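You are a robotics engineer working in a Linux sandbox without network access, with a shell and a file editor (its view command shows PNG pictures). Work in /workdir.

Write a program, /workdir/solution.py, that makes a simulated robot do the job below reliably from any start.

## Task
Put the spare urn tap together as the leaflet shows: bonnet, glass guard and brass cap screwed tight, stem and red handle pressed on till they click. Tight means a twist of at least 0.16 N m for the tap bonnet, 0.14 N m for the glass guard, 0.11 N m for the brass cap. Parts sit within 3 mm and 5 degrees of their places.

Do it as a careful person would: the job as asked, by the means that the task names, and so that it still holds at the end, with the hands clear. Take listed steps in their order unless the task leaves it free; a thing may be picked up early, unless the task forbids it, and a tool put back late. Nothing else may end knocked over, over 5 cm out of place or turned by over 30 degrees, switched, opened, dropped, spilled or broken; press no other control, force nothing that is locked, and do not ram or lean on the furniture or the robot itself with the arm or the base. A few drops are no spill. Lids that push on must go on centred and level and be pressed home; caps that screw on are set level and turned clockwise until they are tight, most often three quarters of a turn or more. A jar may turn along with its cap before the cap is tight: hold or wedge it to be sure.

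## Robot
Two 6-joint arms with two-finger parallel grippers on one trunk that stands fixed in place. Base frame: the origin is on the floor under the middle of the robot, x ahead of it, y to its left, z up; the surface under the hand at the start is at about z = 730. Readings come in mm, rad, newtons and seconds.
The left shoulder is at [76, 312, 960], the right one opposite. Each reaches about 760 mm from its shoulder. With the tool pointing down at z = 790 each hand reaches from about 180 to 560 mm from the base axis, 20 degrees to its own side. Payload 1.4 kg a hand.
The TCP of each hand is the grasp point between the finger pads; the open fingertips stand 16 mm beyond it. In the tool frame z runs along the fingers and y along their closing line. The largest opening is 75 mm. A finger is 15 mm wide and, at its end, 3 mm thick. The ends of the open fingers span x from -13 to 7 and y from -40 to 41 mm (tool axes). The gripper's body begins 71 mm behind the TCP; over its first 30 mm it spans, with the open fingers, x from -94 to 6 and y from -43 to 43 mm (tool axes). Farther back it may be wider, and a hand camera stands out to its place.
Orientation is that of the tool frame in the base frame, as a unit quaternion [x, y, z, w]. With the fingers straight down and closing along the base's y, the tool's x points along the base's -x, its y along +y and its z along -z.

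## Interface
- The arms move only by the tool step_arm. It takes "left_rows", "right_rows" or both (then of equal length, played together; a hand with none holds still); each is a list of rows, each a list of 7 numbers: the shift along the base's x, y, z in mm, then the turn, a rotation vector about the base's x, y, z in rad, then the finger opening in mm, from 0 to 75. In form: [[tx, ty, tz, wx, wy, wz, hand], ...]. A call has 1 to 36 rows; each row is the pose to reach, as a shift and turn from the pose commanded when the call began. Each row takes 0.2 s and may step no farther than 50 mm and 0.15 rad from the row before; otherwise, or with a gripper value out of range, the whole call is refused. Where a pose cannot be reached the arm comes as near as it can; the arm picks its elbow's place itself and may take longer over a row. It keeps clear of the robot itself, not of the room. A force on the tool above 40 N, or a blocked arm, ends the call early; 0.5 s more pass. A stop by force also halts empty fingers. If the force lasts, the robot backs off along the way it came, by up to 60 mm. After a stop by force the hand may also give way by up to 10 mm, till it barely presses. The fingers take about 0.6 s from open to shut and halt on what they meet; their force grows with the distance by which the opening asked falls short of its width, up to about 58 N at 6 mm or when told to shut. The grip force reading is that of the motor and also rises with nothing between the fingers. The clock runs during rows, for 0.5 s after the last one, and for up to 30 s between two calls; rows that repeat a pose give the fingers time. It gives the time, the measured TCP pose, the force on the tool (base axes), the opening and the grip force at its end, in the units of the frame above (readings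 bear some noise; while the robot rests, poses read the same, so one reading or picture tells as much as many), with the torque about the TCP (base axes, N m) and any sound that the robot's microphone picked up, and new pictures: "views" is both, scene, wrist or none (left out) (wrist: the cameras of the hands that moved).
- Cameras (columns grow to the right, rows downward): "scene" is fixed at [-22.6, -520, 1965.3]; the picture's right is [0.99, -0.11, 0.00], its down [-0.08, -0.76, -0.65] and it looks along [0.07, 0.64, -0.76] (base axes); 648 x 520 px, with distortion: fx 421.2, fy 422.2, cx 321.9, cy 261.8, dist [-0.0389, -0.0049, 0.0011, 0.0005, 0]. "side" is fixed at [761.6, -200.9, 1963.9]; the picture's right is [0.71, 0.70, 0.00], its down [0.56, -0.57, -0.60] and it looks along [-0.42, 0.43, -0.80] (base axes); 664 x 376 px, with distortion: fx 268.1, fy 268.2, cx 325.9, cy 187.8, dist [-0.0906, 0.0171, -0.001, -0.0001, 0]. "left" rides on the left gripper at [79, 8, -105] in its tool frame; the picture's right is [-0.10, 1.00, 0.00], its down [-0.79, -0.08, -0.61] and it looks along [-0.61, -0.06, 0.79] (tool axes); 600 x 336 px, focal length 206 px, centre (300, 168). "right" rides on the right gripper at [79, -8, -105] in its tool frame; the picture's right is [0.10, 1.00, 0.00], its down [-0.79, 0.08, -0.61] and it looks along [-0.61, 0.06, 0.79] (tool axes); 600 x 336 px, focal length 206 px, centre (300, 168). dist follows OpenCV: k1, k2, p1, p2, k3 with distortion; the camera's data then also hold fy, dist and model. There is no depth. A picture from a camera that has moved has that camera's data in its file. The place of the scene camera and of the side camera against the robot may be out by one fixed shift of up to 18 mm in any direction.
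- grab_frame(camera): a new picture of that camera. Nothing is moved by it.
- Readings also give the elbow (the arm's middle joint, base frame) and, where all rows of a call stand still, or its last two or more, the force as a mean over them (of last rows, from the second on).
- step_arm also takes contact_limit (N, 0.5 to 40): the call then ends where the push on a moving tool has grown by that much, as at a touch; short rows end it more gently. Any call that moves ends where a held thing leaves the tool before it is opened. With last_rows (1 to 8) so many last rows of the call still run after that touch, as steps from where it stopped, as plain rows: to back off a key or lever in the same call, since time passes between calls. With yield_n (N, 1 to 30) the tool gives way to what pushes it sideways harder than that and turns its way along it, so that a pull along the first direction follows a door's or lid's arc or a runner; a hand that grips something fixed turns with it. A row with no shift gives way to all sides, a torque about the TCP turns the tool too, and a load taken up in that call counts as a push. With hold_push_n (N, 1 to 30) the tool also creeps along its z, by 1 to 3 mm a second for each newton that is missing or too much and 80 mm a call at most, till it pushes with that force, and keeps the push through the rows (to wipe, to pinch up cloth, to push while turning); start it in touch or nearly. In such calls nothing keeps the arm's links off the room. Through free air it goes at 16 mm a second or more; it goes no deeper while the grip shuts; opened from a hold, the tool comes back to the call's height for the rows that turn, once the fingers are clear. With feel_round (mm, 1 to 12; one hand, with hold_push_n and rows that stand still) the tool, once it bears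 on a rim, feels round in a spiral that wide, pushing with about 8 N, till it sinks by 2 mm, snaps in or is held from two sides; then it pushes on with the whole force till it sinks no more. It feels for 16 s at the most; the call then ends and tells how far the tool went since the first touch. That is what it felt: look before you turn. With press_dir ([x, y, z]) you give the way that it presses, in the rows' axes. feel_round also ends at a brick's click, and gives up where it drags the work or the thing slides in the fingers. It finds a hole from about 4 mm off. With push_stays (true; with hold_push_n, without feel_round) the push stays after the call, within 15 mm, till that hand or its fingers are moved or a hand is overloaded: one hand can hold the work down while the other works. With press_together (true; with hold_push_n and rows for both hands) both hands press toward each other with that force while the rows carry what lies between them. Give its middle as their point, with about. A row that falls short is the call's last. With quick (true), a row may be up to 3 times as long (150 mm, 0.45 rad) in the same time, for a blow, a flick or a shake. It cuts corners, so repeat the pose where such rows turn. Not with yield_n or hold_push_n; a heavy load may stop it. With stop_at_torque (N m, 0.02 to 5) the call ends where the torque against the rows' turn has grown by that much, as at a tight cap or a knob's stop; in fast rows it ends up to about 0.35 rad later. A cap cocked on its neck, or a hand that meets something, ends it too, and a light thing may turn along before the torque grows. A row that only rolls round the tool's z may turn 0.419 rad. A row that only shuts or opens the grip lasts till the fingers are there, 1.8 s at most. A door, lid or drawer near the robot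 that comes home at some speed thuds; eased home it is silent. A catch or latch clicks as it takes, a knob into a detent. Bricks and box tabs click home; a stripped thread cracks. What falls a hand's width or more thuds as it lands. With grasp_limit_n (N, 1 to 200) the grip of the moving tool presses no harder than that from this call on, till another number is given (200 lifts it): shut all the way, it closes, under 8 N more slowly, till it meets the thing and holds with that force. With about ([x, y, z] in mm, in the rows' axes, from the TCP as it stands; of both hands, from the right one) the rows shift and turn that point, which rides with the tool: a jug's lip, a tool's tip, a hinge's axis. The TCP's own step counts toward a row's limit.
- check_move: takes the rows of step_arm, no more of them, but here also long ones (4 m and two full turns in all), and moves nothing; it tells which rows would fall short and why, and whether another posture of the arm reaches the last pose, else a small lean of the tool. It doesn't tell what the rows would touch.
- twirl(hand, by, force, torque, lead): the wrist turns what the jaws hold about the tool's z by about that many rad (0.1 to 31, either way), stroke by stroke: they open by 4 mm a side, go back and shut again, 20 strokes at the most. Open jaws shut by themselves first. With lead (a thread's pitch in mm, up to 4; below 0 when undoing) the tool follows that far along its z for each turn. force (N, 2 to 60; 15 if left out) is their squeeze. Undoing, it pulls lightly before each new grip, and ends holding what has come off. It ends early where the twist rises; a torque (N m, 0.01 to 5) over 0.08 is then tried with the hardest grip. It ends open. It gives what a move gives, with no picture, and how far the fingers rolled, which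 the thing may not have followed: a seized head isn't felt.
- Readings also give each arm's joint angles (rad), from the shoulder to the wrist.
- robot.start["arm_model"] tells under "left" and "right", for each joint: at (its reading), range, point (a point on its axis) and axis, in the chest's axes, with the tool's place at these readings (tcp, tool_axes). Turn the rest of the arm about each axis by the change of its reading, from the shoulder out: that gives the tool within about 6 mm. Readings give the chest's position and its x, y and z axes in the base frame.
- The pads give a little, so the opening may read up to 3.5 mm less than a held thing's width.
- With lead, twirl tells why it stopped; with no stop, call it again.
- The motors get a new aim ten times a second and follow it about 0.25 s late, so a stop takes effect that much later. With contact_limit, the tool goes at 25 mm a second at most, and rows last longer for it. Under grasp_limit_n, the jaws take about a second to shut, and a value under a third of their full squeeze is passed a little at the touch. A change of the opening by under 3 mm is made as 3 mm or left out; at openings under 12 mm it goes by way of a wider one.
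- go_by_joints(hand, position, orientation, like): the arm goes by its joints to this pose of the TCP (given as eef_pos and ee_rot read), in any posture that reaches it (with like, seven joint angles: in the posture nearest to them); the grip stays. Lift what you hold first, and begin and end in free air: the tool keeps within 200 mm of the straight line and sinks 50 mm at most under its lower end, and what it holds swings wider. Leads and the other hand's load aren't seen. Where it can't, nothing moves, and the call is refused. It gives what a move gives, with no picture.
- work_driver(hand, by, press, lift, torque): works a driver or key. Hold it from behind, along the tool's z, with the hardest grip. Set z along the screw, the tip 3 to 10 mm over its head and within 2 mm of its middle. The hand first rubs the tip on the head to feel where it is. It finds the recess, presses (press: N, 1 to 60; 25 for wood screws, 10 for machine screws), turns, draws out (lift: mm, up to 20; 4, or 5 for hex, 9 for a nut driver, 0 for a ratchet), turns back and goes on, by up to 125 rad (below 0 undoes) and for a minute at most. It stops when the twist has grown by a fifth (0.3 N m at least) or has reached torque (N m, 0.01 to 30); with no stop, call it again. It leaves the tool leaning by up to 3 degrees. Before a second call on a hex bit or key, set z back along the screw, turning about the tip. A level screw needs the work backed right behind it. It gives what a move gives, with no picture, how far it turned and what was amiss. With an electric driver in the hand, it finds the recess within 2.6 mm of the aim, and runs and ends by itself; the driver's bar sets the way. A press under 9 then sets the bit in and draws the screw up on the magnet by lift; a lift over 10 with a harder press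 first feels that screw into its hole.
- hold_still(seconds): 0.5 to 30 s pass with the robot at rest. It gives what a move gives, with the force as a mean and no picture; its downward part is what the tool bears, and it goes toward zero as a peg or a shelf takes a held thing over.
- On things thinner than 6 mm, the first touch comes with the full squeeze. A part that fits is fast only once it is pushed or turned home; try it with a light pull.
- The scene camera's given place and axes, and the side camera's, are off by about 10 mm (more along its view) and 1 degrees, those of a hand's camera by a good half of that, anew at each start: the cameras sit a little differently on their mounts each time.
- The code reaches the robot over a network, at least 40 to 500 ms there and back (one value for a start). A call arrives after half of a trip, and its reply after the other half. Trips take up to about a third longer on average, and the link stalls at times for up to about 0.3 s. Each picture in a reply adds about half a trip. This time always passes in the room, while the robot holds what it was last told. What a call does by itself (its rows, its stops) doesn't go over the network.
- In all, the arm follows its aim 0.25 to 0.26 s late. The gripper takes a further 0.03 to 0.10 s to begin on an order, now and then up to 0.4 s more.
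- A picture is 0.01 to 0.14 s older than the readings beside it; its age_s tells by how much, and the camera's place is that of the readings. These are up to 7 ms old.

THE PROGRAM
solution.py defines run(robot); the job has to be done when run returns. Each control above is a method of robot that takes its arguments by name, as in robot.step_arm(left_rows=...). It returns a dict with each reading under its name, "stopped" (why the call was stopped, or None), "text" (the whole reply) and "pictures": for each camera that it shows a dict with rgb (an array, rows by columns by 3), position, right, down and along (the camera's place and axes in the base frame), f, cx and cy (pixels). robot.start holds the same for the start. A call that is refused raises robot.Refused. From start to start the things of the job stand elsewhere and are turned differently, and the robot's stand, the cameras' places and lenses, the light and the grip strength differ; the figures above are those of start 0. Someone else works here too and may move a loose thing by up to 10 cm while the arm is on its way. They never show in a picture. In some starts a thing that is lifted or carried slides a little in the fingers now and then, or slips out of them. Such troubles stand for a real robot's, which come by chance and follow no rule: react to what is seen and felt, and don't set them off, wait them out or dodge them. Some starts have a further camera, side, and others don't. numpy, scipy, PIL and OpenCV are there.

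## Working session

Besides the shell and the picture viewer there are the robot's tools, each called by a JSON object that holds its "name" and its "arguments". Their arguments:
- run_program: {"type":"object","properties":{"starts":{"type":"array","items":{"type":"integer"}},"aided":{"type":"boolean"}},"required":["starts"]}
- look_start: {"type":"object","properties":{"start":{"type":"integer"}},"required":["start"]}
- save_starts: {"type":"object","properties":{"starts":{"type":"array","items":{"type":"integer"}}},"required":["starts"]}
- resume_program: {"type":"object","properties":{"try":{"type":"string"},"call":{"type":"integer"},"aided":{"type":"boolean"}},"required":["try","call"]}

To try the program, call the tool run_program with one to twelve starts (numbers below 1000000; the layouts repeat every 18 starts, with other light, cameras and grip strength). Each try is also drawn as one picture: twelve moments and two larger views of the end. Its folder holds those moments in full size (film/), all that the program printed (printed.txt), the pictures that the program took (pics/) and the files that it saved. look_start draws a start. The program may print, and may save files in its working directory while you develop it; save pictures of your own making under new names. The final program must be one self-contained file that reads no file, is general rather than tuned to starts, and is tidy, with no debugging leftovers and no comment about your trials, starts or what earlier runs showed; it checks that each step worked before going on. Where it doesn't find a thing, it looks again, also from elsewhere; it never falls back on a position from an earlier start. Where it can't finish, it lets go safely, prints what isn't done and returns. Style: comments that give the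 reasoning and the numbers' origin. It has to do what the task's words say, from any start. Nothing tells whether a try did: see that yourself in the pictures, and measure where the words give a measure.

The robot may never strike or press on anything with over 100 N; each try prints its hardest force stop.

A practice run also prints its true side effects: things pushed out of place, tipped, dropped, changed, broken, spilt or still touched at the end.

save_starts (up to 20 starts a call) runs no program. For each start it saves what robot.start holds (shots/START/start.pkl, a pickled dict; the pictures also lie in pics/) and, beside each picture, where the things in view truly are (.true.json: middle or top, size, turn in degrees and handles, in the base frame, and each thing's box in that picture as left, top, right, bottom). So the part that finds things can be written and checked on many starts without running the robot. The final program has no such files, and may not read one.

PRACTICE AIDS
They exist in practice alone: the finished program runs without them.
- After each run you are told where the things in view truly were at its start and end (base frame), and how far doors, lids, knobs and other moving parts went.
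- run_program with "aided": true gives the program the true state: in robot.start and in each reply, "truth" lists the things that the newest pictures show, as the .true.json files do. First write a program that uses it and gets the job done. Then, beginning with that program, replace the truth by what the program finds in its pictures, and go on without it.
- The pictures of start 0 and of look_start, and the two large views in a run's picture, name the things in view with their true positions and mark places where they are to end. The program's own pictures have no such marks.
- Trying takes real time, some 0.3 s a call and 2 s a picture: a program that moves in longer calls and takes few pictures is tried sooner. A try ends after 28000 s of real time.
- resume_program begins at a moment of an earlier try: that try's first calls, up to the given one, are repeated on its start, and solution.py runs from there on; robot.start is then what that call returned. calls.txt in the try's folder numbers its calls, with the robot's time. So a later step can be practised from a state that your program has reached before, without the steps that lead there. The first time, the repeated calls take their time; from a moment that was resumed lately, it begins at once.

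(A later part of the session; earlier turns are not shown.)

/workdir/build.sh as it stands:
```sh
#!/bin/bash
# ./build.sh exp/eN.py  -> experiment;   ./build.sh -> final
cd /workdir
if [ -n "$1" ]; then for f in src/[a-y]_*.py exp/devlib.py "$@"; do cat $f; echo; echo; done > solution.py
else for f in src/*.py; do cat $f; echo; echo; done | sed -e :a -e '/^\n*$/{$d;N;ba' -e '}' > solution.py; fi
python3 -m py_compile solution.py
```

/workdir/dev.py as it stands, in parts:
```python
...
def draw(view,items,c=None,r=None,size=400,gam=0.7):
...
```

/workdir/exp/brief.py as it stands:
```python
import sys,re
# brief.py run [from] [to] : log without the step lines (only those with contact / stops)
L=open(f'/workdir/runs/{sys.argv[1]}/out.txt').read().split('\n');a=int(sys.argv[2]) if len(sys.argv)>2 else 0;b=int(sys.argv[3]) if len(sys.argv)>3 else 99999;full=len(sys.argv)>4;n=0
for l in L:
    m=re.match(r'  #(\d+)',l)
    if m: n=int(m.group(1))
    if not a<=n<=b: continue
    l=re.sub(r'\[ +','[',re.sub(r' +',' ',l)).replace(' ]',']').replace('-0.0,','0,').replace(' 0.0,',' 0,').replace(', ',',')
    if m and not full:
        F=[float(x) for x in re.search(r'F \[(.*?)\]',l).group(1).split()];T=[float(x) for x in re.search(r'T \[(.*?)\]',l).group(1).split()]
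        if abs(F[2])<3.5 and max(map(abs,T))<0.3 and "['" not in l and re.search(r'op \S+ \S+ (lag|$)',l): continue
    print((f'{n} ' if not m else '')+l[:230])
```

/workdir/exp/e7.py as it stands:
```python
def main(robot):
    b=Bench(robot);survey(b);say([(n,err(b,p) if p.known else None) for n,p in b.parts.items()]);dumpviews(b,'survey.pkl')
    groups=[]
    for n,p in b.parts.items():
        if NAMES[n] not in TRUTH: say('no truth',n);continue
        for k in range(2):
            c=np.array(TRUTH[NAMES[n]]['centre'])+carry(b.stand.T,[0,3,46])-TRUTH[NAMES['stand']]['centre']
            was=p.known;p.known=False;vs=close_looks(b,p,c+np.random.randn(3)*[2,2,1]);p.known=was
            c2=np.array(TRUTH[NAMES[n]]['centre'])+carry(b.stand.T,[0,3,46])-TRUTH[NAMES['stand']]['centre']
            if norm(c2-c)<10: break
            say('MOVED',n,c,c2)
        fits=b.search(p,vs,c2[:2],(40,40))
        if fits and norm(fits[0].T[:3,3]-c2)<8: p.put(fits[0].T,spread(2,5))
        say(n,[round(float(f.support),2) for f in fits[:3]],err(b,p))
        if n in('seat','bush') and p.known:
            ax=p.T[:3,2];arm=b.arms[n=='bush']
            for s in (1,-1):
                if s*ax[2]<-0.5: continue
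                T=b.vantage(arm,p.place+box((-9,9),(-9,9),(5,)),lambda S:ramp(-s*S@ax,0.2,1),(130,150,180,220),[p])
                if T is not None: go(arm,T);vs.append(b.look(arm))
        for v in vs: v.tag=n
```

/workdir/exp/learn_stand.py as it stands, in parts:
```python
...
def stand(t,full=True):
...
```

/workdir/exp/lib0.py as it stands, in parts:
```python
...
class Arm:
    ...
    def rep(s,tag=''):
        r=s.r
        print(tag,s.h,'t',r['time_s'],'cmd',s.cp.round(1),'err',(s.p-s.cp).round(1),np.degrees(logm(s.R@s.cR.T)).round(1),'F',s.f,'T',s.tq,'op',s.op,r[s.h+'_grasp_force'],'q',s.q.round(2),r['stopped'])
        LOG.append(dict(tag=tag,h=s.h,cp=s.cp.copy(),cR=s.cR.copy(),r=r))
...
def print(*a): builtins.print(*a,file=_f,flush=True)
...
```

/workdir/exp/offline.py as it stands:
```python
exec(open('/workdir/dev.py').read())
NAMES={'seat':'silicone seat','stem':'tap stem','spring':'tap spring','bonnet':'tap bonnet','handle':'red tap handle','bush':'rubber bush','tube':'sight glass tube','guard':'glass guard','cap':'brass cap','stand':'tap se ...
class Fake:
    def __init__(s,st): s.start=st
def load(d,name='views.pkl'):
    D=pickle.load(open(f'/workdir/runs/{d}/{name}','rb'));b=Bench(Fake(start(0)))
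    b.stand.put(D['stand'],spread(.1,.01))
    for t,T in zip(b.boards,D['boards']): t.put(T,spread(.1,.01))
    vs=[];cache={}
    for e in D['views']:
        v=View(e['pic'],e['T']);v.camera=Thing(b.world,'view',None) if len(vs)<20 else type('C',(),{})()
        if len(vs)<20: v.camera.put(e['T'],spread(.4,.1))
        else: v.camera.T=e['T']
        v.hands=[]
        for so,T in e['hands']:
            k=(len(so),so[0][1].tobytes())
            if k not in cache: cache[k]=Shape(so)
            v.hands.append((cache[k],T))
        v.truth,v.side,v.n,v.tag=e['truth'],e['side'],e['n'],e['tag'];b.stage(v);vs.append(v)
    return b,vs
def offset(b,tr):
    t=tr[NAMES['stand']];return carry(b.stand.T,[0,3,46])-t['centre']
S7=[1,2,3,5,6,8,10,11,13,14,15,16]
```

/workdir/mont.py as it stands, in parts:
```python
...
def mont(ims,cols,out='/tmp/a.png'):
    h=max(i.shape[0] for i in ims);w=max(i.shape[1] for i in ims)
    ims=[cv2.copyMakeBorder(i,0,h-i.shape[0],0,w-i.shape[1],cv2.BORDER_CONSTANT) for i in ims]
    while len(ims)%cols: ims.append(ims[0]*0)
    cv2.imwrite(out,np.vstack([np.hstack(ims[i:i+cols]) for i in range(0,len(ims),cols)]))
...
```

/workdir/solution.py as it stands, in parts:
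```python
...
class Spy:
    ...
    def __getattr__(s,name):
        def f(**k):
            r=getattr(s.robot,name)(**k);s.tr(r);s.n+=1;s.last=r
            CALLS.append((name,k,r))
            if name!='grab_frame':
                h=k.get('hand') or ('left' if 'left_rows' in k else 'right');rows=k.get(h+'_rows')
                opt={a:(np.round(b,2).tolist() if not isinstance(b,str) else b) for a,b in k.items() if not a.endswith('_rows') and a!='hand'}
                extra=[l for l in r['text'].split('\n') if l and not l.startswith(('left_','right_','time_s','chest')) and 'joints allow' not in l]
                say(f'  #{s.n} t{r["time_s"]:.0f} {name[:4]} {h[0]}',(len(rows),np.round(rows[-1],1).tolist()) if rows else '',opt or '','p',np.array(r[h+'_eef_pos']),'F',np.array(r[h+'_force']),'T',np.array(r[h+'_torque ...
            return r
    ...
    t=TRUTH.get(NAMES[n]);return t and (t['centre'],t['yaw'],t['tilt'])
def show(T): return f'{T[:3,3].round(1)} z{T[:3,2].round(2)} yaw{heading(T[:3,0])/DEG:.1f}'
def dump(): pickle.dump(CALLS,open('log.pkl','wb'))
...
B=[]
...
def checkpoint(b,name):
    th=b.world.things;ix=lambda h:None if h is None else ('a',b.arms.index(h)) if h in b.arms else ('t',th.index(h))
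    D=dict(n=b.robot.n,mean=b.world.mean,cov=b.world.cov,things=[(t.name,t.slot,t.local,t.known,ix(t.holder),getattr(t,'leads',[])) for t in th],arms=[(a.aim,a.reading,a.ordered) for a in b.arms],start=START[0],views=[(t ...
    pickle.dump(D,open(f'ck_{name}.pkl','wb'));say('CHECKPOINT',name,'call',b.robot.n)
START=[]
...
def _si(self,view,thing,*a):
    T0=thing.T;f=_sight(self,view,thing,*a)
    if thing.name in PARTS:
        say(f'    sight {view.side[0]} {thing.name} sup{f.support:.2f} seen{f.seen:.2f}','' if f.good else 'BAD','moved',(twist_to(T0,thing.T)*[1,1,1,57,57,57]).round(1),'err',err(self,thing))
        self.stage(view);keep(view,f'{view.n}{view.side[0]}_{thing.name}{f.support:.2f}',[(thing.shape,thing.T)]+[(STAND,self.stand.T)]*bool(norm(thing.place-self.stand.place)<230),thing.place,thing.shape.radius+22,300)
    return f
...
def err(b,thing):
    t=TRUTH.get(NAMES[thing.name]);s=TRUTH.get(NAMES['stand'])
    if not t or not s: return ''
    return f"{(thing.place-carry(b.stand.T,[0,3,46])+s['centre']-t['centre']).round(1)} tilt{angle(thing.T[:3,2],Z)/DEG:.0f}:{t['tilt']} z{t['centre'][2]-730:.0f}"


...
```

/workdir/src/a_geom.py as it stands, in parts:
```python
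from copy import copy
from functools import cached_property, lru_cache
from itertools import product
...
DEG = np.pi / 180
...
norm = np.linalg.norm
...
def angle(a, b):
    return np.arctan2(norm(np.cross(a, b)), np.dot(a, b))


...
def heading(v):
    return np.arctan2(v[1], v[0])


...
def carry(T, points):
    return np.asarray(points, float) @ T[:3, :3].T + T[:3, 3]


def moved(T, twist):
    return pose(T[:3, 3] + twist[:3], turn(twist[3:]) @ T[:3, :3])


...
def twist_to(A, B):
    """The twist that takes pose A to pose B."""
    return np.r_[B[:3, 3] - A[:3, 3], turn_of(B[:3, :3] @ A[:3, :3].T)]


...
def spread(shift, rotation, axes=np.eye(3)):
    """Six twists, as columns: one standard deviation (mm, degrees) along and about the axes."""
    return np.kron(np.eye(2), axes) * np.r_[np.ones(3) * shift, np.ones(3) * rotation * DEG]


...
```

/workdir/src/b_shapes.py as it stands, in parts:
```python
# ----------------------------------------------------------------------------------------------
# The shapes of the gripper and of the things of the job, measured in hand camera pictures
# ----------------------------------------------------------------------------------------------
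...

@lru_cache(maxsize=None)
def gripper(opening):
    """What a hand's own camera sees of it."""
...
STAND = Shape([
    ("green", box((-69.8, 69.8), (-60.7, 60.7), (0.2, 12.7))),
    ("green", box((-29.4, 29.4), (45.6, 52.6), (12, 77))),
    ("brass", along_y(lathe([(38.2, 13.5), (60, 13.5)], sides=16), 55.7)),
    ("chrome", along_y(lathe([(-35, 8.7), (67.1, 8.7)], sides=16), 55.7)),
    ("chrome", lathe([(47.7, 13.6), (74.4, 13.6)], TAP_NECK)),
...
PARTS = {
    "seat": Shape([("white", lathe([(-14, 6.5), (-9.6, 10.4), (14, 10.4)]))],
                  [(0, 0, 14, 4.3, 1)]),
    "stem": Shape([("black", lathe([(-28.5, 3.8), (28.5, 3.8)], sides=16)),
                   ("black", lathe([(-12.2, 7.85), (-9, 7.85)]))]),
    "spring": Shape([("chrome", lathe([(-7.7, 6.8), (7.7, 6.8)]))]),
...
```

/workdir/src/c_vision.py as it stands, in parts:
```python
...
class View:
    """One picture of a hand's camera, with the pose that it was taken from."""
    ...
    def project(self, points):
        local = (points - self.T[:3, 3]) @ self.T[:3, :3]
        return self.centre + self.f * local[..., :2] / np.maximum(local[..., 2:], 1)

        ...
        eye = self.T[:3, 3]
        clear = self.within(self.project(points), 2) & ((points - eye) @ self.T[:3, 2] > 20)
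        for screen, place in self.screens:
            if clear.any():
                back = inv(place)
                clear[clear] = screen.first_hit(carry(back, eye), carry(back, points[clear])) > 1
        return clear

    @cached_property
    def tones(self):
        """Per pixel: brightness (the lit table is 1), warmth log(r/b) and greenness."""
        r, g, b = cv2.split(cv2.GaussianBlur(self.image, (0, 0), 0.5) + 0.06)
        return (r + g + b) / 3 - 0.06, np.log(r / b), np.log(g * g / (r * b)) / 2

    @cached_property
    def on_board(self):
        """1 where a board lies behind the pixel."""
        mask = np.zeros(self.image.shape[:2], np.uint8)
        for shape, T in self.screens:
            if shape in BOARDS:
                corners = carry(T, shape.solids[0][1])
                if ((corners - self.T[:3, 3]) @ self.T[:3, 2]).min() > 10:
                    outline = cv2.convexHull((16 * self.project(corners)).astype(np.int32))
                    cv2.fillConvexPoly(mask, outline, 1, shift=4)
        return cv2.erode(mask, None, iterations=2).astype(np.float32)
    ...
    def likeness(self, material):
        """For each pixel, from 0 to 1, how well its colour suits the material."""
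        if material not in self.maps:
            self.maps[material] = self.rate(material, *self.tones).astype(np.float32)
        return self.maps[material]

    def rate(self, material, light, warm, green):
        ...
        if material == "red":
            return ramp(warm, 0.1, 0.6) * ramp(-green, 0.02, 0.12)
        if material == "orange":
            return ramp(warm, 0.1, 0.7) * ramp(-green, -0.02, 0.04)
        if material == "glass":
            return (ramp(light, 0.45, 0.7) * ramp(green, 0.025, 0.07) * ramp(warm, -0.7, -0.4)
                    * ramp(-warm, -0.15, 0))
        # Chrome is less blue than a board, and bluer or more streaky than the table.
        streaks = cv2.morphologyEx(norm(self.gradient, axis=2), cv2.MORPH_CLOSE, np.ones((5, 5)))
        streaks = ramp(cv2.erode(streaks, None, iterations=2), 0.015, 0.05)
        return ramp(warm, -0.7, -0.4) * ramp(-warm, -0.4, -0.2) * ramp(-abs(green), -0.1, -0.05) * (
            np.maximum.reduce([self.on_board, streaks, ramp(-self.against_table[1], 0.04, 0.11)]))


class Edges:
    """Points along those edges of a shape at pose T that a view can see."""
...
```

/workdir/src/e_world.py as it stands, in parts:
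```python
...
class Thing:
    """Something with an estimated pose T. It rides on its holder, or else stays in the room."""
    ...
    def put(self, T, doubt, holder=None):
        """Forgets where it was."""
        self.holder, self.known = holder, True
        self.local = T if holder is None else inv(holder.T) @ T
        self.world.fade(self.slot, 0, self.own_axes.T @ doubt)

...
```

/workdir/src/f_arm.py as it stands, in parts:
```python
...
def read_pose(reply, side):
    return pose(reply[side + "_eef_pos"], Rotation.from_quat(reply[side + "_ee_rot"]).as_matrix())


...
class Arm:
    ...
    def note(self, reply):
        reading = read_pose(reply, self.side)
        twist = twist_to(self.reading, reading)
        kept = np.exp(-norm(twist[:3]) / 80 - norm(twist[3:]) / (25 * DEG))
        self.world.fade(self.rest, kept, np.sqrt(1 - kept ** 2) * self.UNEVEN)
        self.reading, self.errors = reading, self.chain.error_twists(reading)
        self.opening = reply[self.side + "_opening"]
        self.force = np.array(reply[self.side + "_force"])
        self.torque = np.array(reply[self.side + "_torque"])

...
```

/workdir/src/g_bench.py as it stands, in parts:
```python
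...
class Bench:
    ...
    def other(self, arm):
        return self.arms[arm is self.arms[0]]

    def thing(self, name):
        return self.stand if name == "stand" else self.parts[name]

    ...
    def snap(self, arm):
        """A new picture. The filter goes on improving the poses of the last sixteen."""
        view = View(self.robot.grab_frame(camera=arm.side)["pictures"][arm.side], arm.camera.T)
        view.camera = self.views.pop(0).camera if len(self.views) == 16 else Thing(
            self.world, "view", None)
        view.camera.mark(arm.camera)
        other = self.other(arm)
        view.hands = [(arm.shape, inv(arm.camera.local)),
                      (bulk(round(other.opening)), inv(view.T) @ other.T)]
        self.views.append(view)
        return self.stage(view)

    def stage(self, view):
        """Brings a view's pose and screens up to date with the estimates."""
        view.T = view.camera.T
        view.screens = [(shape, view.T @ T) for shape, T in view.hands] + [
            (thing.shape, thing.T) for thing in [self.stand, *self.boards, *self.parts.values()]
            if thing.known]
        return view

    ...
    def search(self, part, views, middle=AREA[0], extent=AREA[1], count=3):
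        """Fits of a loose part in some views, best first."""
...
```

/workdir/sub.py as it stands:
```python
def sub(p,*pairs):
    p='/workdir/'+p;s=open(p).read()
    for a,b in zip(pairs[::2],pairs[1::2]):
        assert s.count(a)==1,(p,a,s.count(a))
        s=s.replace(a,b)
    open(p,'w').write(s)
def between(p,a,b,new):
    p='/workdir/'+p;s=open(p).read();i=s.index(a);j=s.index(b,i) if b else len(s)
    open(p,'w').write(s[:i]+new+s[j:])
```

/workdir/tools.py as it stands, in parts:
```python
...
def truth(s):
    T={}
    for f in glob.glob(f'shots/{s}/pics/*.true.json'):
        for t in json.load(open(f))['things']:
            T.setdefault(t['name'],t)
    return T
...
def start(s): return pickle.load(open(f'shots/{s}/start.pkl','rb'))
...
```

View /tmp/a.png

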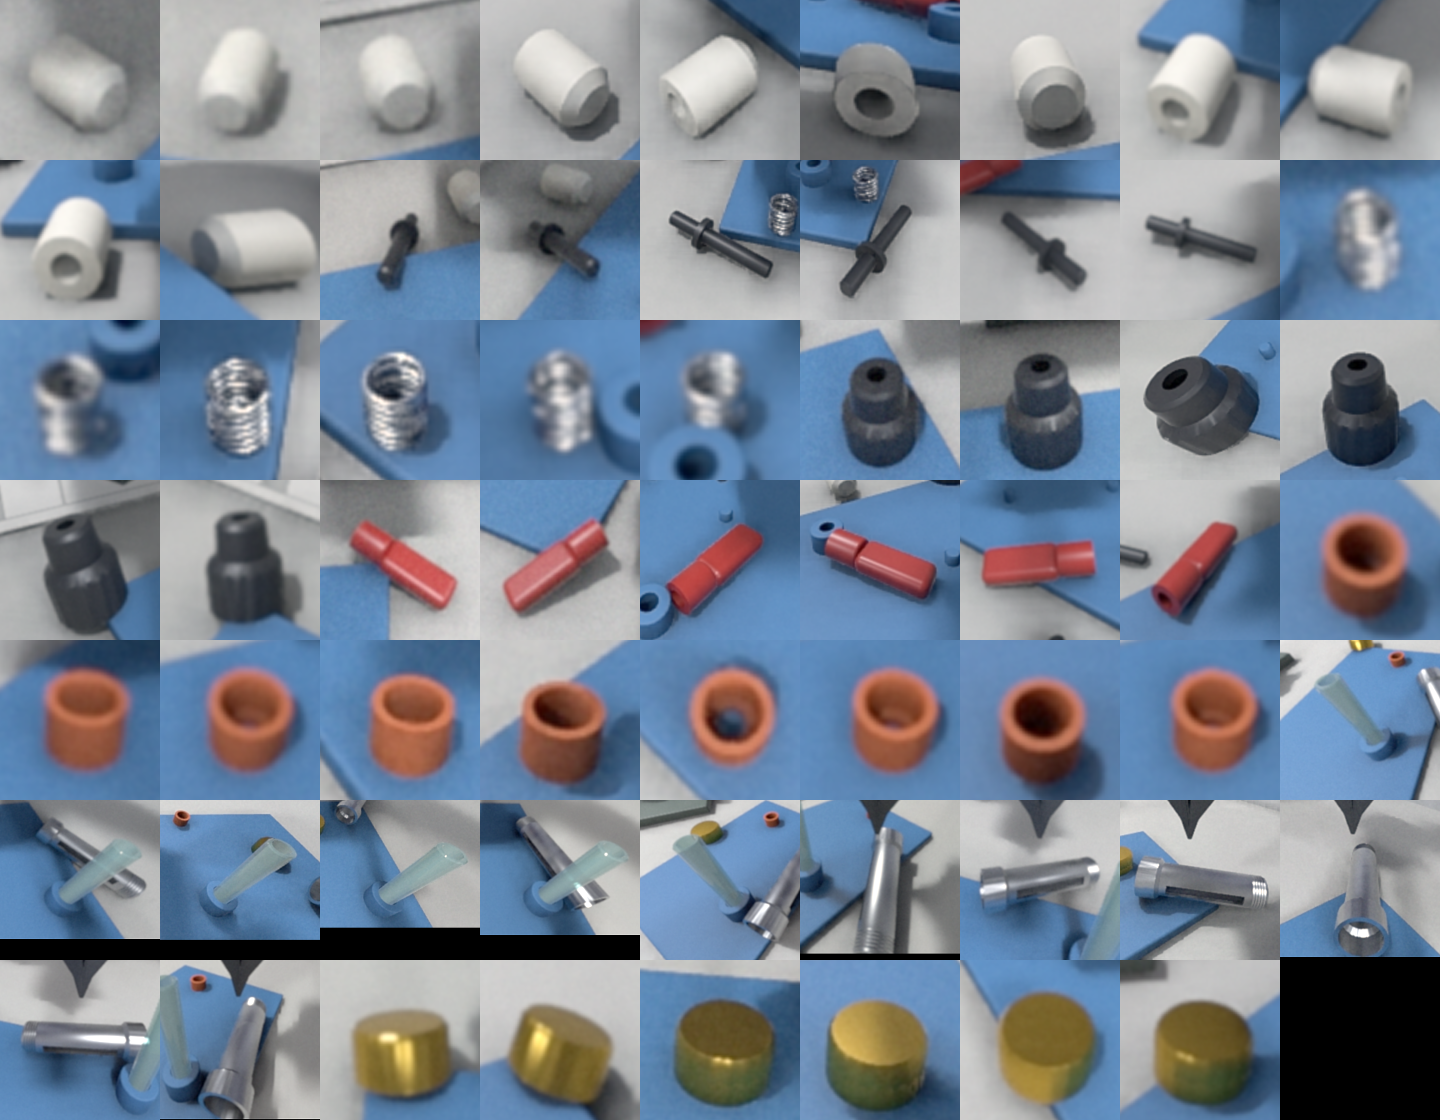

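```bash
cd /workdir
rm -f runs/00[2-9]_*/log.pkl.tmp runs/00[4-9]_*/log.pkl; python3 - <<'E'
from sub import *
sub('src/c_vision.py','''        if material not in self.maps:
''','''        if material not in self.maps:
            self.maps = dict(list(self.maps.items())[-3:])  # each takes a megabyte
''','''    @cached_property
    def gradient(self):
        """The steepest colour change at each pixel, per pixel, as its two components."""
        dx, dy = (cv2.Sobel(self.image, cv2.CV_32F, 1 - k, k, scale=1 / 8) for k in (0, 1))
        xx, yy, xy = (dx * dx).sum(2), (dy * dy).sum(2), (dx * dy).sum(2)
        way = np.arctan2(2 * xy, xx - yy) / 2
        return np.dstack([np.cos(way), np.sin(way)]) * np.sqrt(xx + yy)[..., None]

''','','''        streaks = cv2.morphologyEx(norm(self.gradient, axis=2), cv2.MORPH_CLOSE, np.ones((5, 5)))
''','''        steep = norm(np.dstack([cv2.Sobel(self.image, cv2.CV_32F, 1 - k, k, scale=1 / 8)
                                for k in (0, 1)]), axis=2)
        streaks = cv2.morphologyEx(steep, cv2.MORPH_CLOSE, np.ones((5, 5)))
''')
sub('src/b_shapes.py','''@lru_cache(maxsize=None)
def gripper''','''@lru_cache(maxsize=32)
def gripper''','''@lru_cache(maxsize=None)
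def bulk''','''@lru_cache(maxsize=32)
def bulk''')
E
cat > exp/devlib.py <<'E'
# ---- development only: logging and truth
import pickle, builtins, traceback, time, resource
cv2.setNumThreads(0)
_f=open('out.txt','a')
def say(*a): builtins.print(*a,file=_f,flush=True)
np.set_printoptions(suppress=True,precision=2,linewidth=200)
TRUTH={};VIEWS=[];B=[];START=[];RECS=[]
NAMES={'seat':'silicone seat','stem':'tap stem','spring':'tap spring','bonnet':'tap bonnet','handle':'red tap handle','bush':'rubber bush','tube':'sight glass tube','guard':'glass guard','cap':'brass cap','stand':'tap service stand'}
class Spy:
    def __init__(s,robot):
        s.robot=robot;s.start=robot.start;s.Refused=robot.Refused;s.n=0;s.tr(robot.start)
    def tr(s,r):
        for t in r.get('truth',[]) or []:
            o=TRUTH.get(t['name'])
            if o and norm(np.array(o['centre'])-t['centre'])>4 and not any(NAMES[p.name]==t['name'] for a in (B[0].arms if B else []) for p in a.load): say('    TRUTH moved',t['name'],o['centre'],t['centre'],'tilt',t['tilt'])
            TRUTH[t['name']]=t
    def __getattr__(s,name):
        def f(**k):
            r=getattr(s.robot,name)(**k);s.n+=1;s.last=r
            if name!='grab_frame':
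                h=k.get('hand') or ('left' if 'left_rows' in k else 'right');rows=k.get(h+'_rows')
                opt={a:(np.round(b,2).tolist() if not isinstance(b,str) else b) for a,b in k.items() if not a.endswith('_rows') and a!='hand'}
                extra=[l for l in r['text'].split('\n') if l and not l.startswith(('left_','right_','time_s','chest')) and 'joints allow' not in l]
                say(f'  #{s.n} t{r["time_s"]:.0f} {name[:4]} {h[0]}',(len(rows),np.round(rows[-1],1).tolist()) if rows else '',opt or '','p',np.array(r[h+'_eef_pos']),'F',np.array(r[h+'_force']),'T',np.array(r[h+'_torque']),'op',r[h+'_opening'],r[h+'_grasp_force'],r['stopped'] or '',extra or '',lag(h,k,r))
            s.tr(r);return r
        return f
def lag(h,k,r):
    if not B or h+'_rows' not in k: return ''
    a=B[0].arms[h=='right'];t=twist_to(moved(a.aim,np.array(k[h+'_rows'][-1][:6])),read_pose(r,h));return 'lag '+str((t*[1,1,1,57,57,57]).round(1))
def tru(n):
    t=TRUTH.get(NAMES[n]);return t and (t['centre'],t['yaw'],t['tilt'])
def show(T): return f'{T[:3,3].round(1)} z{T[:3,2].round(2)} yaw{heading(T[:3,0])/DEG:.1f}'
def keep(view,name,items=(),c=None,r=60,size=400):
    im=np.clip(255*(np.maximum(view.image,0)/1.35)**0.7,0,255).astype('uint8')[...,::-1].copy()
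    if c is None: s=size/600*1.5;M=np.array([[-s,0,599*s],[0,-s,335*s]]);wh=(int(600*s),int(336*s))
    else:
        d=norm(c-view.T[:3,3]);s=size/2/(r*view.f/d);u=view.project(c);M=np.array([[-s,0,size/2+s*u[0]],[0,-s,size/2+s*u[1]]]);wh=(size,size)
    o=cv2.warpAffine(im,M,wh,flags=cv2.INTER_CUBIC)
    for shape,T in items:
        e=Edges(shape,T,view,120 if shape is not STAND else 600)
        for uv,ou in zip(e.uv,e.outer):
            x,y=np.round(M@[uv[0],uv[1],1]).astype(int)
            if 0<=x<o.shape[1] and 0<=y<o.shape[0]: o[y:y+2,x:x+2]=(0,255,0) if ou else (255,0,255)
    VIEWS.append(name);cv2.imwrite(f'v{name}.jpg',o)
def run(robot):
    t0=time.time();START.append({k:v for k,v in robot.start.items()})
    try: main(Spy(robot))
    except Exception: say(traceback.format_exc());builtins.print(traceback.format_exc()[-200:])
    say('real',round(time.time()-t0),'cpu',round(time.process_time()),'MB',resource.getrusage(0).ru_maxrss//1000)
    if B: refresh(B[0]);pickle.dump(RECS,open('recs.pkl','wb'))
def refresh(b):
    for v in b.views:
        if hasattr(v,'rec') and (v.rec['n']>=b.robot.n-12 or b.robot.n<60):
            v.rec['T']=v.camera.T;v.rec['things']={t.name+str(k)*(t.name=='board'):(t.T,t.holder is b.stand) for k,t in enumerate([*b.boards,b.stand,*b.parts.values()]) if t.known}
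_bi=Bench.__init__
def _b(self,robot): _bi(self,robot);B.append(self)
Bench.__init__=_b
_snap=Bench.snap
def _s(self,arm):
    refresh(self);v=_snap(self,arm);v.n=self.robot.n;v.side=arm.side;o=self.other(arm);p=self.robot.last['pictures'][arm.side]
    v.rec=dict(n=v.n,side=arm.side,pic={k:p[k] for k in('f','cx','cy')},T=v.T,truth=dict(TRUTH),hands=[(round(2*arm.opening)/2,v.hands[0][1]),(round(o.opening),v.hands[1][1])],tag='',things={});RECS.append(v.rec);return v
Bench.snap=_s
def checkpoint(b,name):
    th=b.world.things;ix=lambda h:None if h is None else ('a',b.arms.index(h)) if h in b.arms else ('t',th.index(h))
    D=dict(n=b.robot.n,mean=b.world.mean,cov=b.world.cov,things=[(t.name,t.slot,t.local,t.known,ix(t.holder),getattr(t,'leads',[])) for t in th],arms=[(a.aim,a.reading,a.ordered) for a in b.arms],start=START[0],views=[th.index(v.camera) for v in b.views],truth=TRUTH)
    pickle.dump(D,open(f'ck_{name}.pkl','wb'));say('CHECKPOINT',name,'call',b.robot.n)
def restore(robot,path):
    D=pickle.load(open(path,'rb'));now=robot.start;robot.start=D['start'];b=Bench(robot);th=b.world.things;robot.n=D['n'];TRUTH.update(D['truth']);START[0]=D['start']
    while len(th)<len(D['things']): Thing(b.world,'view',None)
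    for t,(name,slot,local,known,h,leads) in zip(th,D['things']):
        t.slot,t.local,t.known,t.leads=slot,local,known,leads;t.holder=None if h is None else b.arms[h[1]] if h[0]=='a' else th[h[1]]
    b.world.mean,b.world.cov=D['mean'],D['cov']
    for a,(aim,reading,ordered) in zip(b.arms,D['arms']): a.aim,a.reading,a.ordered=aim,reading,ordered;a.note(now)
    for k in D['views']:
        v=View(D['start']['pictures']['left'],th[k].T);v.camera=th[k];v.hands=[];b.views.append(v)
    return b
_sight=Bench.sight
def _si(self,view,thing,*a,**k):
    T0=thing.T;f=_sight(self,view,thing,*a,**k)
    if thing.name in PARTS:
        say(f'    sight {view.side[0]} {thing.name} sup{f.support:.2f} seen{f.seen:.2f}','' if f.good else 'BAD','moved',(twist_to(T0,thing.T)*[1,1,1,57,57,57]).round(1),'err',err(self,thing))
        self.stage(view);keep(view,f'{view.n:04d}{view.side[0]}_{thing.name}{f.support:.2f}',[(thing.shape,thing.T)]+[(STAND,self.stand.T)]*bool(norm(thing.place-self.stand.place)<230),thing.place,thing.shape.radius+22,300)
    return f
Bench.sight=_si
def err(b,thing):
    t=TRUTH.get(NAMES[thing.name]);s=TRUTH.get(NAMES['stand'])
    if not t or not s: return ''
    return f"{(thing.place-carry(b.stand.T,[0,3,46])+s['centre']-t['centre']).round(1)} tilt{angle(thing.T[:3,2],Z)/DEG:.0f}:{t['tilt']} z{t['centre'][2]-730:.0f}"
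E
cat >> exp/offline.py <<'E'
cv2.setNumThreads(0)
def recs(d): return pickle.load(open(f'/workdir/runs/{d}/recs.pkl','rb'))
def scene(d,rs):
    """bench and views for some records of a run (things as of the last one)"""
    b=Bench(Fake(start(0)));vs=[]
    for k,t in enumerate([*b.boards,b.stand,*b.parts.values()]):
        e=rs[-1]['things'].get(t.name+str(k)*(t.name=='board'))
        if e: t.put(e[0],spread(.1,.01))
    for e in rs:
        v=View({**e['pic'],'rgb':cv2.imread(f"/workdir/runs/{d}/pics/{e['n']:03d}_{e['side']}.png")[...,::-1]},e['T']);v.camera=Thing(b.world,'view',None);v.camera.put(e['T'],spread(.3,.07))
        v.hands=[(gripper(e['hands'][0][0]),e['hands'][0][1]),(bulk(e['hands'][1][0]),e['hands'][1][1])];v.truth,v.side,v.n,v.tag=e['truth'],e['side'],e['n'],e['tag'];vs.append(b.stage(v))
    return b,vs
E
ls runs/009_start2/pics | tail -4; cat > /tmp/t.py <<'E'
exec(open('/workdir/exp/offline.py').read())
ims=[]
for s in (2,8,15):
    b,vs=load(f'009_start{s}')
    for n in ('handle','guard','tube'):
        V=[v for v in vs if v.tag==n];c=V[-1].truth[NAMES[n]]['centre']+offset(b,V[-1].truth);p=b.parts[n]
        F=b.search(p,V,c[:2],(40,40));print(s,n,[(round(float(f.support),2),round(angle(f.T[:3,2],Z)/DEG),round(heading(f.T[:3,2])/DEG)) for f in F[:5]])
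        for v in V: ims.append(draw(v,[(p.shape,F[0].T)],c,p.shape.radius*1.2+5,260))
mont(ims,6)
E
OMP_NUM_THREADS=1 python3 /tmp/t.py
```

```text
109_right.json
109_right.png
112_right.json
112_right.png
2 handle [(0.6, 77, -32), (0.53, 102, 145), (0.15, 104, 153), (0.15, 104, 149), (0.13, 84, -23)]
2 guard [(0.47, 98, -144), (0.25, 86, 32), (0.12, 176, 115), (0.12, 179, 118), (0.1, 2, -102)]
2 tube [(0.33, 0, -87), (0.32, 180, 74), (0.08, 4, -129), (0.06, 178, 48)]
8 handle [(0.68, 96, -51), (0.62, 86, 126), (0.22, 93, -54), (0.2, 89, 124), (0.03, 3, -63)]
8 guard [(0.19, 89, 143), (0.16, 88, -37), (0.07, 2, -65), (0.05, 179, -157), (0.04, 177, 89)]
8 tube [(0.46, 0, 128), (0.46, 180, -25), (0.14, 176, 132), (0.12, 5, -32)]
15 handle [(0.63, 100, 29), (0.49, 84, -150), (0.25, 80, -151), (0.17, 97, 31), (0.17, 97, 28)]
15 guard [(0.51, 92, 9), (0.33, 85, -170), (0.11, 3, 55), (0.09, 177, -126), (0.06, 3, 133)]
15 tube [(0.38, 179, -77), (0.3, 6, 110), (0.15, 178, -27), (0.11, 2, 93)]
```

View /tmp/a.png

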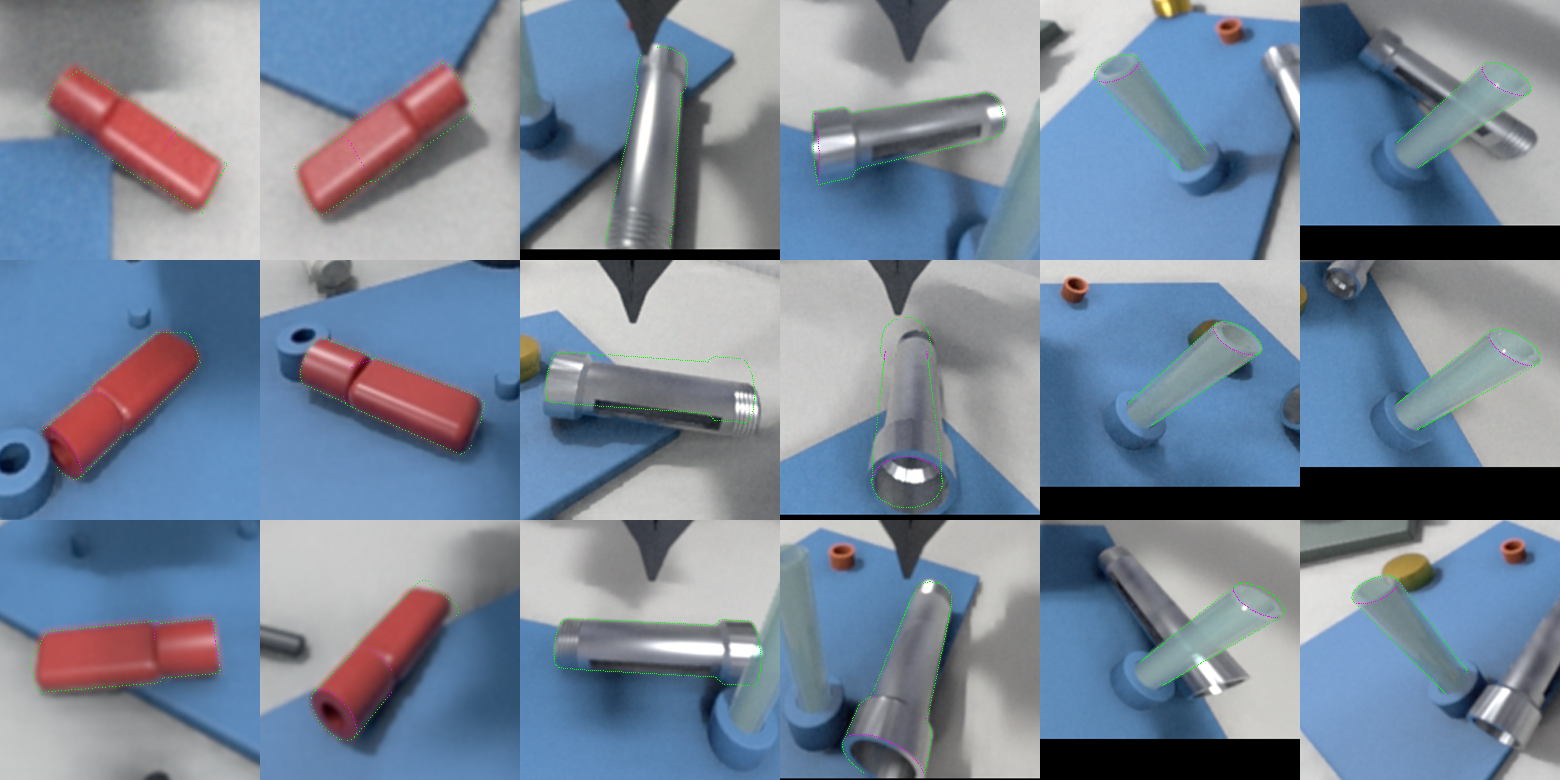

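```bash
cd /workdir && sed -i "s/;dumpviews(b,'survey.pkl')//; s/for v in vs: v.tag=n/for v in vs: v.rec['tag']=n/" exp/e7.py && python3 - <<'E'
from sub import *
sub('exp/offline.py','''    for e in rs:
        v=View({**e['pic'],'rgb':cv2.imread(f"/workdir/runs/{d}/pics/{e['n']:03d}_{e['side']}.png")[...,::-1]},e['T'])''','''    for e in rs:
        v=View({**e['pic'],'rgb':cv2.imread(e['file'])[...,::-1]},e['T'])''','''def recs(d): return pickle.load(open(f'/workdir/runs/{d}/recs.pkl','rb'))''','''def recs(d):
    R=pickle.load(open(f'/workdir/runs/{d}/recs.pkl','rb'));F=sorted((f for f in glob.glob(f'/workdir/runs/{d}/pics/*t.png')),key=lambda f:int(os.path.basename(f).split('_')[0]))
    for e,f in zip(R[::-1],F[::-1]): e['file']=f;assert e['side'] in f,(f,e['side'])
    return R''')
sub('src/a_geom.py','from copy import copy\n','import os\n\nos.environ.setdefault("OMP_NUM_THREADS", "1")  # the arrays are small; threads only slow them\n\nfrom copy import copy\n')
E
./build.sh exp/e7.py; (for i in $(seq 1 30); do sleep 15; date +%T; ps -eo rss,nlwp,pcpu,time,args --sort=-rss | head -3 | cut -c1-150; done > /tmp/mon.txt 2>&1 &)
```

```text
(no output)
```

{"name": "run_program", "arguments": {"starts": [4,7,9,10,13,14], "aided": true}}

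```text
start 4: the program ran to its end; ended at 166 s after 89 calls; force stops 0; side effects: none; picture: runs/010_start4/film.png
truly, at the start (base frame, mm): tap service stand middle [564.0, -69.0, 776.0], turned 175.0 degrees; silicone seat middle [404.0, 227.0, 741.0], turned 95.0 degrees; tap spring middle [579.0, 161.0, 746.0], turned 98.0 degrees; rubber bush middle [578.0, -299.0, 745.0], turned 34.0 degrees; sight glass tube middle [469.0, -341.0, 783.0], turned -90.0 degrees; tap stem middle [472.0, 291.0, 737.0], turned -41.0 degrees; tap bonnet middle [449.0, 168.0, 758.0], turned 69.0 degrees; red tap handle middle [522.0, 105.0, 745.0], turned 34.0 degrees; glass guard middle [608.0, -354.0, 750.0], turned -165.0 degrees; brass cap middle [448.0, -235.0, 746.0], turned -60.0 degrees; first tap parts board middle [527.0, 150.0, 740.0], turned -90.0 degrees; second tap parts board middle [514.0, -301.0, 744.0], turned -90.0 degrees
truly, at the end (base frame, mm): tap service stand middle [564.0, -69.0, 776.0], turned 175.0 degrees; silicone seat middle [404.0, 227.0, 741.0], turned 95.0 degrees; tap spring middle [579.0, 161.0, 746.0], turned 98.0 degrees; rubber bush middle [578.0, -299.0, 745.0], turned 34.0 degrees; sight glass tube middle [469.0, -341.0, 783.0], turned -90.0 degrees; tap bonnet middle [449.0, 168.0, 758.0], turned 69.0 degrees; red tap handle middle [522.0, 105.0, 745.0], turned 34.0 degrees; glass guard middle [608.0, -354.0, 750.0], turned -165.0 degrees; brass cap middle [448.0, -235.0, 746.0], turned -60.0 degrees; first tap parts board middle [527.0, 150.0, 740.0], turned -90.0 degrees; second tap parts board middle [514.0, -301.0, 744.0], turned -90.0 degrees; tap leaflet middle [774.0, 256.0, 863.0], turned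 -81.0 degrees; second flask parts board middle [508.0, -385.0, 424.0], turned -90.0 degrees

start 7: the program ran to its end; ended at 185 s after 94 calls; force stops 0; side effects: none; picture: runs/010_start7/film.png
truly, at the start (base frame, mm): tap service stand middle [553.0, 37.0, 776.0], turned 54.0 degrees; silicone seat middle [561.0, 148.0, 741.0], turned 177.0 degrees; tap spring middle [509.0, 292.0, 746.0], turned -76.0 degrees; rubber bush middle [463.0, -194.0, 745.0], turned 134.0 degrees; sight glass tube middle [473.0, -240.0, 783.0], turned -90.0 degrees; tap stem middle [555.0, 293.0, 745.0], turned 150.0 degrees; tap bonnet middle [403.0, 190.0, 754.0], turned -145.0 degrees; red tap handle middle [487.0, 336.0, 743.0], turned -169.0 degrees; glass guard middle [535.0, -145.0, 750.0], turned -153.0 degrees; brass cap middle [593.0, -184.0, 746.0], turned -77.0 degrees; first tap parts board middle [518.0, 250.0, 740.0], turned -90.0 degrees; second tap parts board middle [518.0, -200.0, 744.0], turned -90.0 degrees
truly, at the end (base frame, mm): tap service stand middle [553.0, 37.0, 776.0], turned 54.0 degrees; silicone seat middle [561.0, 148.0, 741.0], turned 177.0 degrees; tap spring middle [509.0, 292.0, 746.0], turned -76.0 degrees; rubber bush middle [463.0, -194.0, 745.0], turned 134.0 degrees; sight glass tube middle [473.0, -240.0, 783.0], turned -90.0 degrees; tap stem middle [555.0, 293.0, 745.0], turned 150.0 degrees; tap bonnet middle [403.0, 190.0, 754.0], turned -145.0 degrees; red tap handle middle [487.0, 336.0, 743.0], turned -169.0 degrees; glass guard middle [535.0, -145.0, 750.0], turned -153.0 degrees; brass cap middle [593.0, -184.0, 746.0], turned -77.0 degrees; first tap parts board middle [518.0, 250.0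, 740.0], turned -90.0 degrees; second tap parts board middle [518.0, -200.0, 744.0], turned -90.0 degrees; tap leaflet middle [821.0, 281.0, 863.0], turned -86.0 degrees; flask leaflet middle [787.0, 360.0, 553.0], turned -90.0 degrees

start 9: the program ran to its end; ended at 182 s after 96 calls; force stops 0; side effects: none; picture: runs/010_start9/film.png
truly, at the start (base frame, mm): tap service stand middle [609.0, 86.0, 776.0], turned 167.0 degrees; silicone seat middle [482.0, 300.0, 752.0], turned -112.0 degrees; tap spring middle [564.0, 359.0, 746.0], turned 28.0 degrees; rubber bush middle [546.0, -107.0, 745.0], turned 22.0 degrees; sight glass tube middle [523.0, -190.0, 783.0], turned -90.0 degrees; tap stem middle [626.0, 389.0, 745.0], turned 149.0 degrees; tap bonnet middle [565.0, 313.0, 758.0], turned -57.0 degrees; red tap handle middle [520.0, 263.0, 745.0], turned -45.0 degrees; glass guard middle [481.0, -134.0, 750.0], turned 76.0 degrees; brass cap middle [549.0, -60.0, 743.0], turned 112.0 degrees; first tap parts board middle [571.0, 319.0, 740.0], turned -80.0 degrees
truly, at the end (base frame, mm): tap service stand middle [609.0, 86.0, 776.0], turned 167.0 degrees; silicone seat middle [482.0, 300.0, 752.0], turned -112.0 degrees; rubber bush middle [462.0, -269.0, 745.0], turned 33.0 degrees; sight glass tube middle [455.0, -356.0, 783.0], turned -86.0 degrees; tap bonnet middle [565.0, 313.0, 758.0], turned -57.0 degrees; red tap handle middle [520.0, 263.0, 745.0], turned -45.0 degrees; glass guard middle [404.0, -306.0, 750.0], turned 86.0 degrees; brass cap middle [547.0, -66.0, 738.0], turned 107.0 degrees; first tap parts board middle [571.0, 319.0, 740.0], turned -80.0 degrees; second tap parts board middle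 [491.0, -308.0, 744.0], turned -79.0 degrees; tap leaflet middle [844.0, 304.0, 863.0], turned -81.0 degrees

start 10: the program ran to its end; ended at 162 s after 92 calls; force stops 0; side effects: none; picture: runs/010_start10/film.png
truly, at the start (base frame, mm): tap service stand middle [537.0, 27.0, 776.0], turned 32.0 degrees; silicone seat middle [500.0, 183.0, 752.0], turned -45.0 degrees; tap spring middle [574.0, 300.0, 746.0], turned 26.0 degrees; rubber bush middle [543.0, -289.0, 741.0], turned 6.0 degrees; sight glass tube middle [529.0, -240.0, 783.0], turned -90.0 degrees; tap stem middle [672.0, 289.0, 743.0], turned -15.0 degrees; tap bonnet middle [635.0, 246.0, 758.0], turned -180.0 degrees; red tap handle middle [549.0, 187.0, 745.0], turned 30.0 degrees; glass guard middle [533.0, -172.0, 752.0], turned -27.0 degrees; brass cap middle [487.0, -271.0, 746.0], turned 154.0 degrees; first tap parts board middle [568.0, 250.0, 740.0], turned -90.0 degrees
truly, at the end (base frame, mm): tap service stand middle [537.0, 27.0, 776.0], turned 32.0 degrees; silicone seat middle [500.0, 183.0, 752.0], turned -45.0 degrees; rubber bush middle [543.0, -289.0, 741.0], turned 6.0 degrees; sight glass tube middle [529.0, -240.0, 783.0], turned -90.0 degrees; tap stem middle [672.0, 289.0, 743.0], turned -15.0 degrees; tap bonnet middle [635.0, 246.0, 758.0], turned -180.0 degrees; red tap handle middle [549.0, 187.0, 745.0], turned 30.0 degrees; glass guard middle [533.0, -172.0, 752.0], turned -27.0 degrees; brass cap middle [487.0, -271.0, 746.0], turned 154.0 degrees; first tap parts board middle [568.0, 250.0, 740.0], turned -90.0 degrees; second tap parts board middle [574.0, -200.0, 744.0], turned -90.0 degrees; tap leaflet middle [816.0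, 373.0, 863.0], turned -91.0 degrees

start 13: the program ran to its end; ended at 159 s after 91 calls; force stops 0; side effects: none; picture: runs/010_start13/film.png
truly, at the start (base frame, mm): tap service stand middle [479.0, 35.0, 776.0], turned -157.0 degrees; silicone seat middle [512.0, 179.0, 752.0], turned 92.0 degrees; tap spring middle [476.0, 340.0, 738.0], turned 171.0 degrees; rubber bush middle [518.0, -292.0, 740.0], turned -180.0 degrees; sight glass tube middle [473.0, -240.0, 783.0], turned -90.0 degrees; tap stem middle [486.0, 281.0, 745.0], turned -98.0 degrees; tap bonnet middle [629.0, 242.0, 755.0], turned -139.0 degrees; red tap handle middle [550.0, 246.0, 745.0], turned -49.0 degrees; glass guard middle [599.0, -396.0, 744.0], turned -78.0 degrees; brass cap middle [579.0, -160.0, 746.0], turned 83.0 degrees; second tap parts board middle [518.0, -200.0, 744.0], turned -90.0 degrees; first tap parts board middle [518.0, 250.0, 740.0], turned -90.0 degrees
truly, at the end (base frame, mm): tap service stand middle [479.0, 35.0, 776.0], turned -157.0 degrees; silicone seat middle [512.0, 179.0, 752.0], turned 92.0 degrees; tap spring middle [476.0, 340.0, 738.0], turned 171.0 degrees; rubber bush middle [518.0, -292.0, 740.0], turned -180.0 degrees; sight glass tube middle [473.0, -240.0, 783.0], turned -91.0 degrees; tap stem middle [486.0, 281.0, 745.0], turned -98.0 degrees; tap bonnet middle [629.0, 242.0, 755.0], turned -139.0 degrees; red tap handle middle [550.0, 246.0, 745.0], turned -49.0 degrees; glass guard middle [599.0, -396.0, 744.0], turned -78.0 degrees; brass cap middle [579.0, -160.0, 746.0], turned 83.0 degrees; first tap parts board middle [518.0, 250.0, 740.0], turned -90.0 degrees; second tap parts board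 middle [518.0, -200.0, 744.0], turned -90.0 degrees; tap leaflet middle [818.0, 304.0, 863.0], turned -86.0 degrees

start 14: the program ran to its end; ended at 155 s after 88 calls; force stops 0; side effects: none; picture: runs/010_start14/film.png
truly, at the start (base frame, mm): tap service stand middle [535.0, -2.0, 776.0], turned -146.0 degrees; silicone seat middle [464.0, 353.0, 740.0], turned -3.0 degrees; tap spring middle [488.0, 290.0, 746.0], turned -155.0 degrees; rubber bush middle [526.0, -210.0, 745.0], turned 88.0 degrees; sight glass tube middle [473.0, -240.0, 783.0], turned -90.0 degrees; tap stem middle [528.0, 312.0, 745.0], turned 64.0 degrees; tap bonnet middle [631.0, 309.0, 755.0], turned -102.0 degrees; red tap handle middle [525.0, 207.0, 745.0], turned -87.0 degrees; glass guard middle [520.0, -269.0, 750.0], turned -162.0 degrees; brass cap middle [410.0, -135.0, 744.0], turned 101.0 degrees; first tap parts board middle [518.0, 250.0, 740.0], turned -90.0 degrees
truly, at the end (base frame, mm): tap service stand middle [535.0, -2.0, 776.0], turned -146.0 degrees; silicone seat middle [464.0, 353.0, 740.0], turned -3.0 degrees; tap spring middle [488.0, 290.0, 746.0], turned -155.0 degrees; rubber bush middle [526.0, -210.0, 745.0], turned 88.0 degrees; sight glass tube middle [473.0, -240.0, 783.0], turned -90.0 degrees; tap stem middle [528.0, 312.0, 745.0], turned 64.0 degrees; tap bonnet middle [631.0, 309.0, 755.0], turned -102.0 degrees; red tap handle middle [525.0, 207.0, 745.0], turned -87.0 degrees; glass guard middle [520.0, -269.0, 750.0], turned -162.0 degrees; brass cap middle [410.0, -135.0, 744.0], turned 101.0 degrees; first tap parts board middle [518.0, 250.0, 740.0], turned -90.0 degrees; second tap parts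 board middle [518.0, -200.0, 744.0], turned -90.0 degrees; tap leaflet middle [789.0, 342.0, 863.0], turned -83.0 degrees
```

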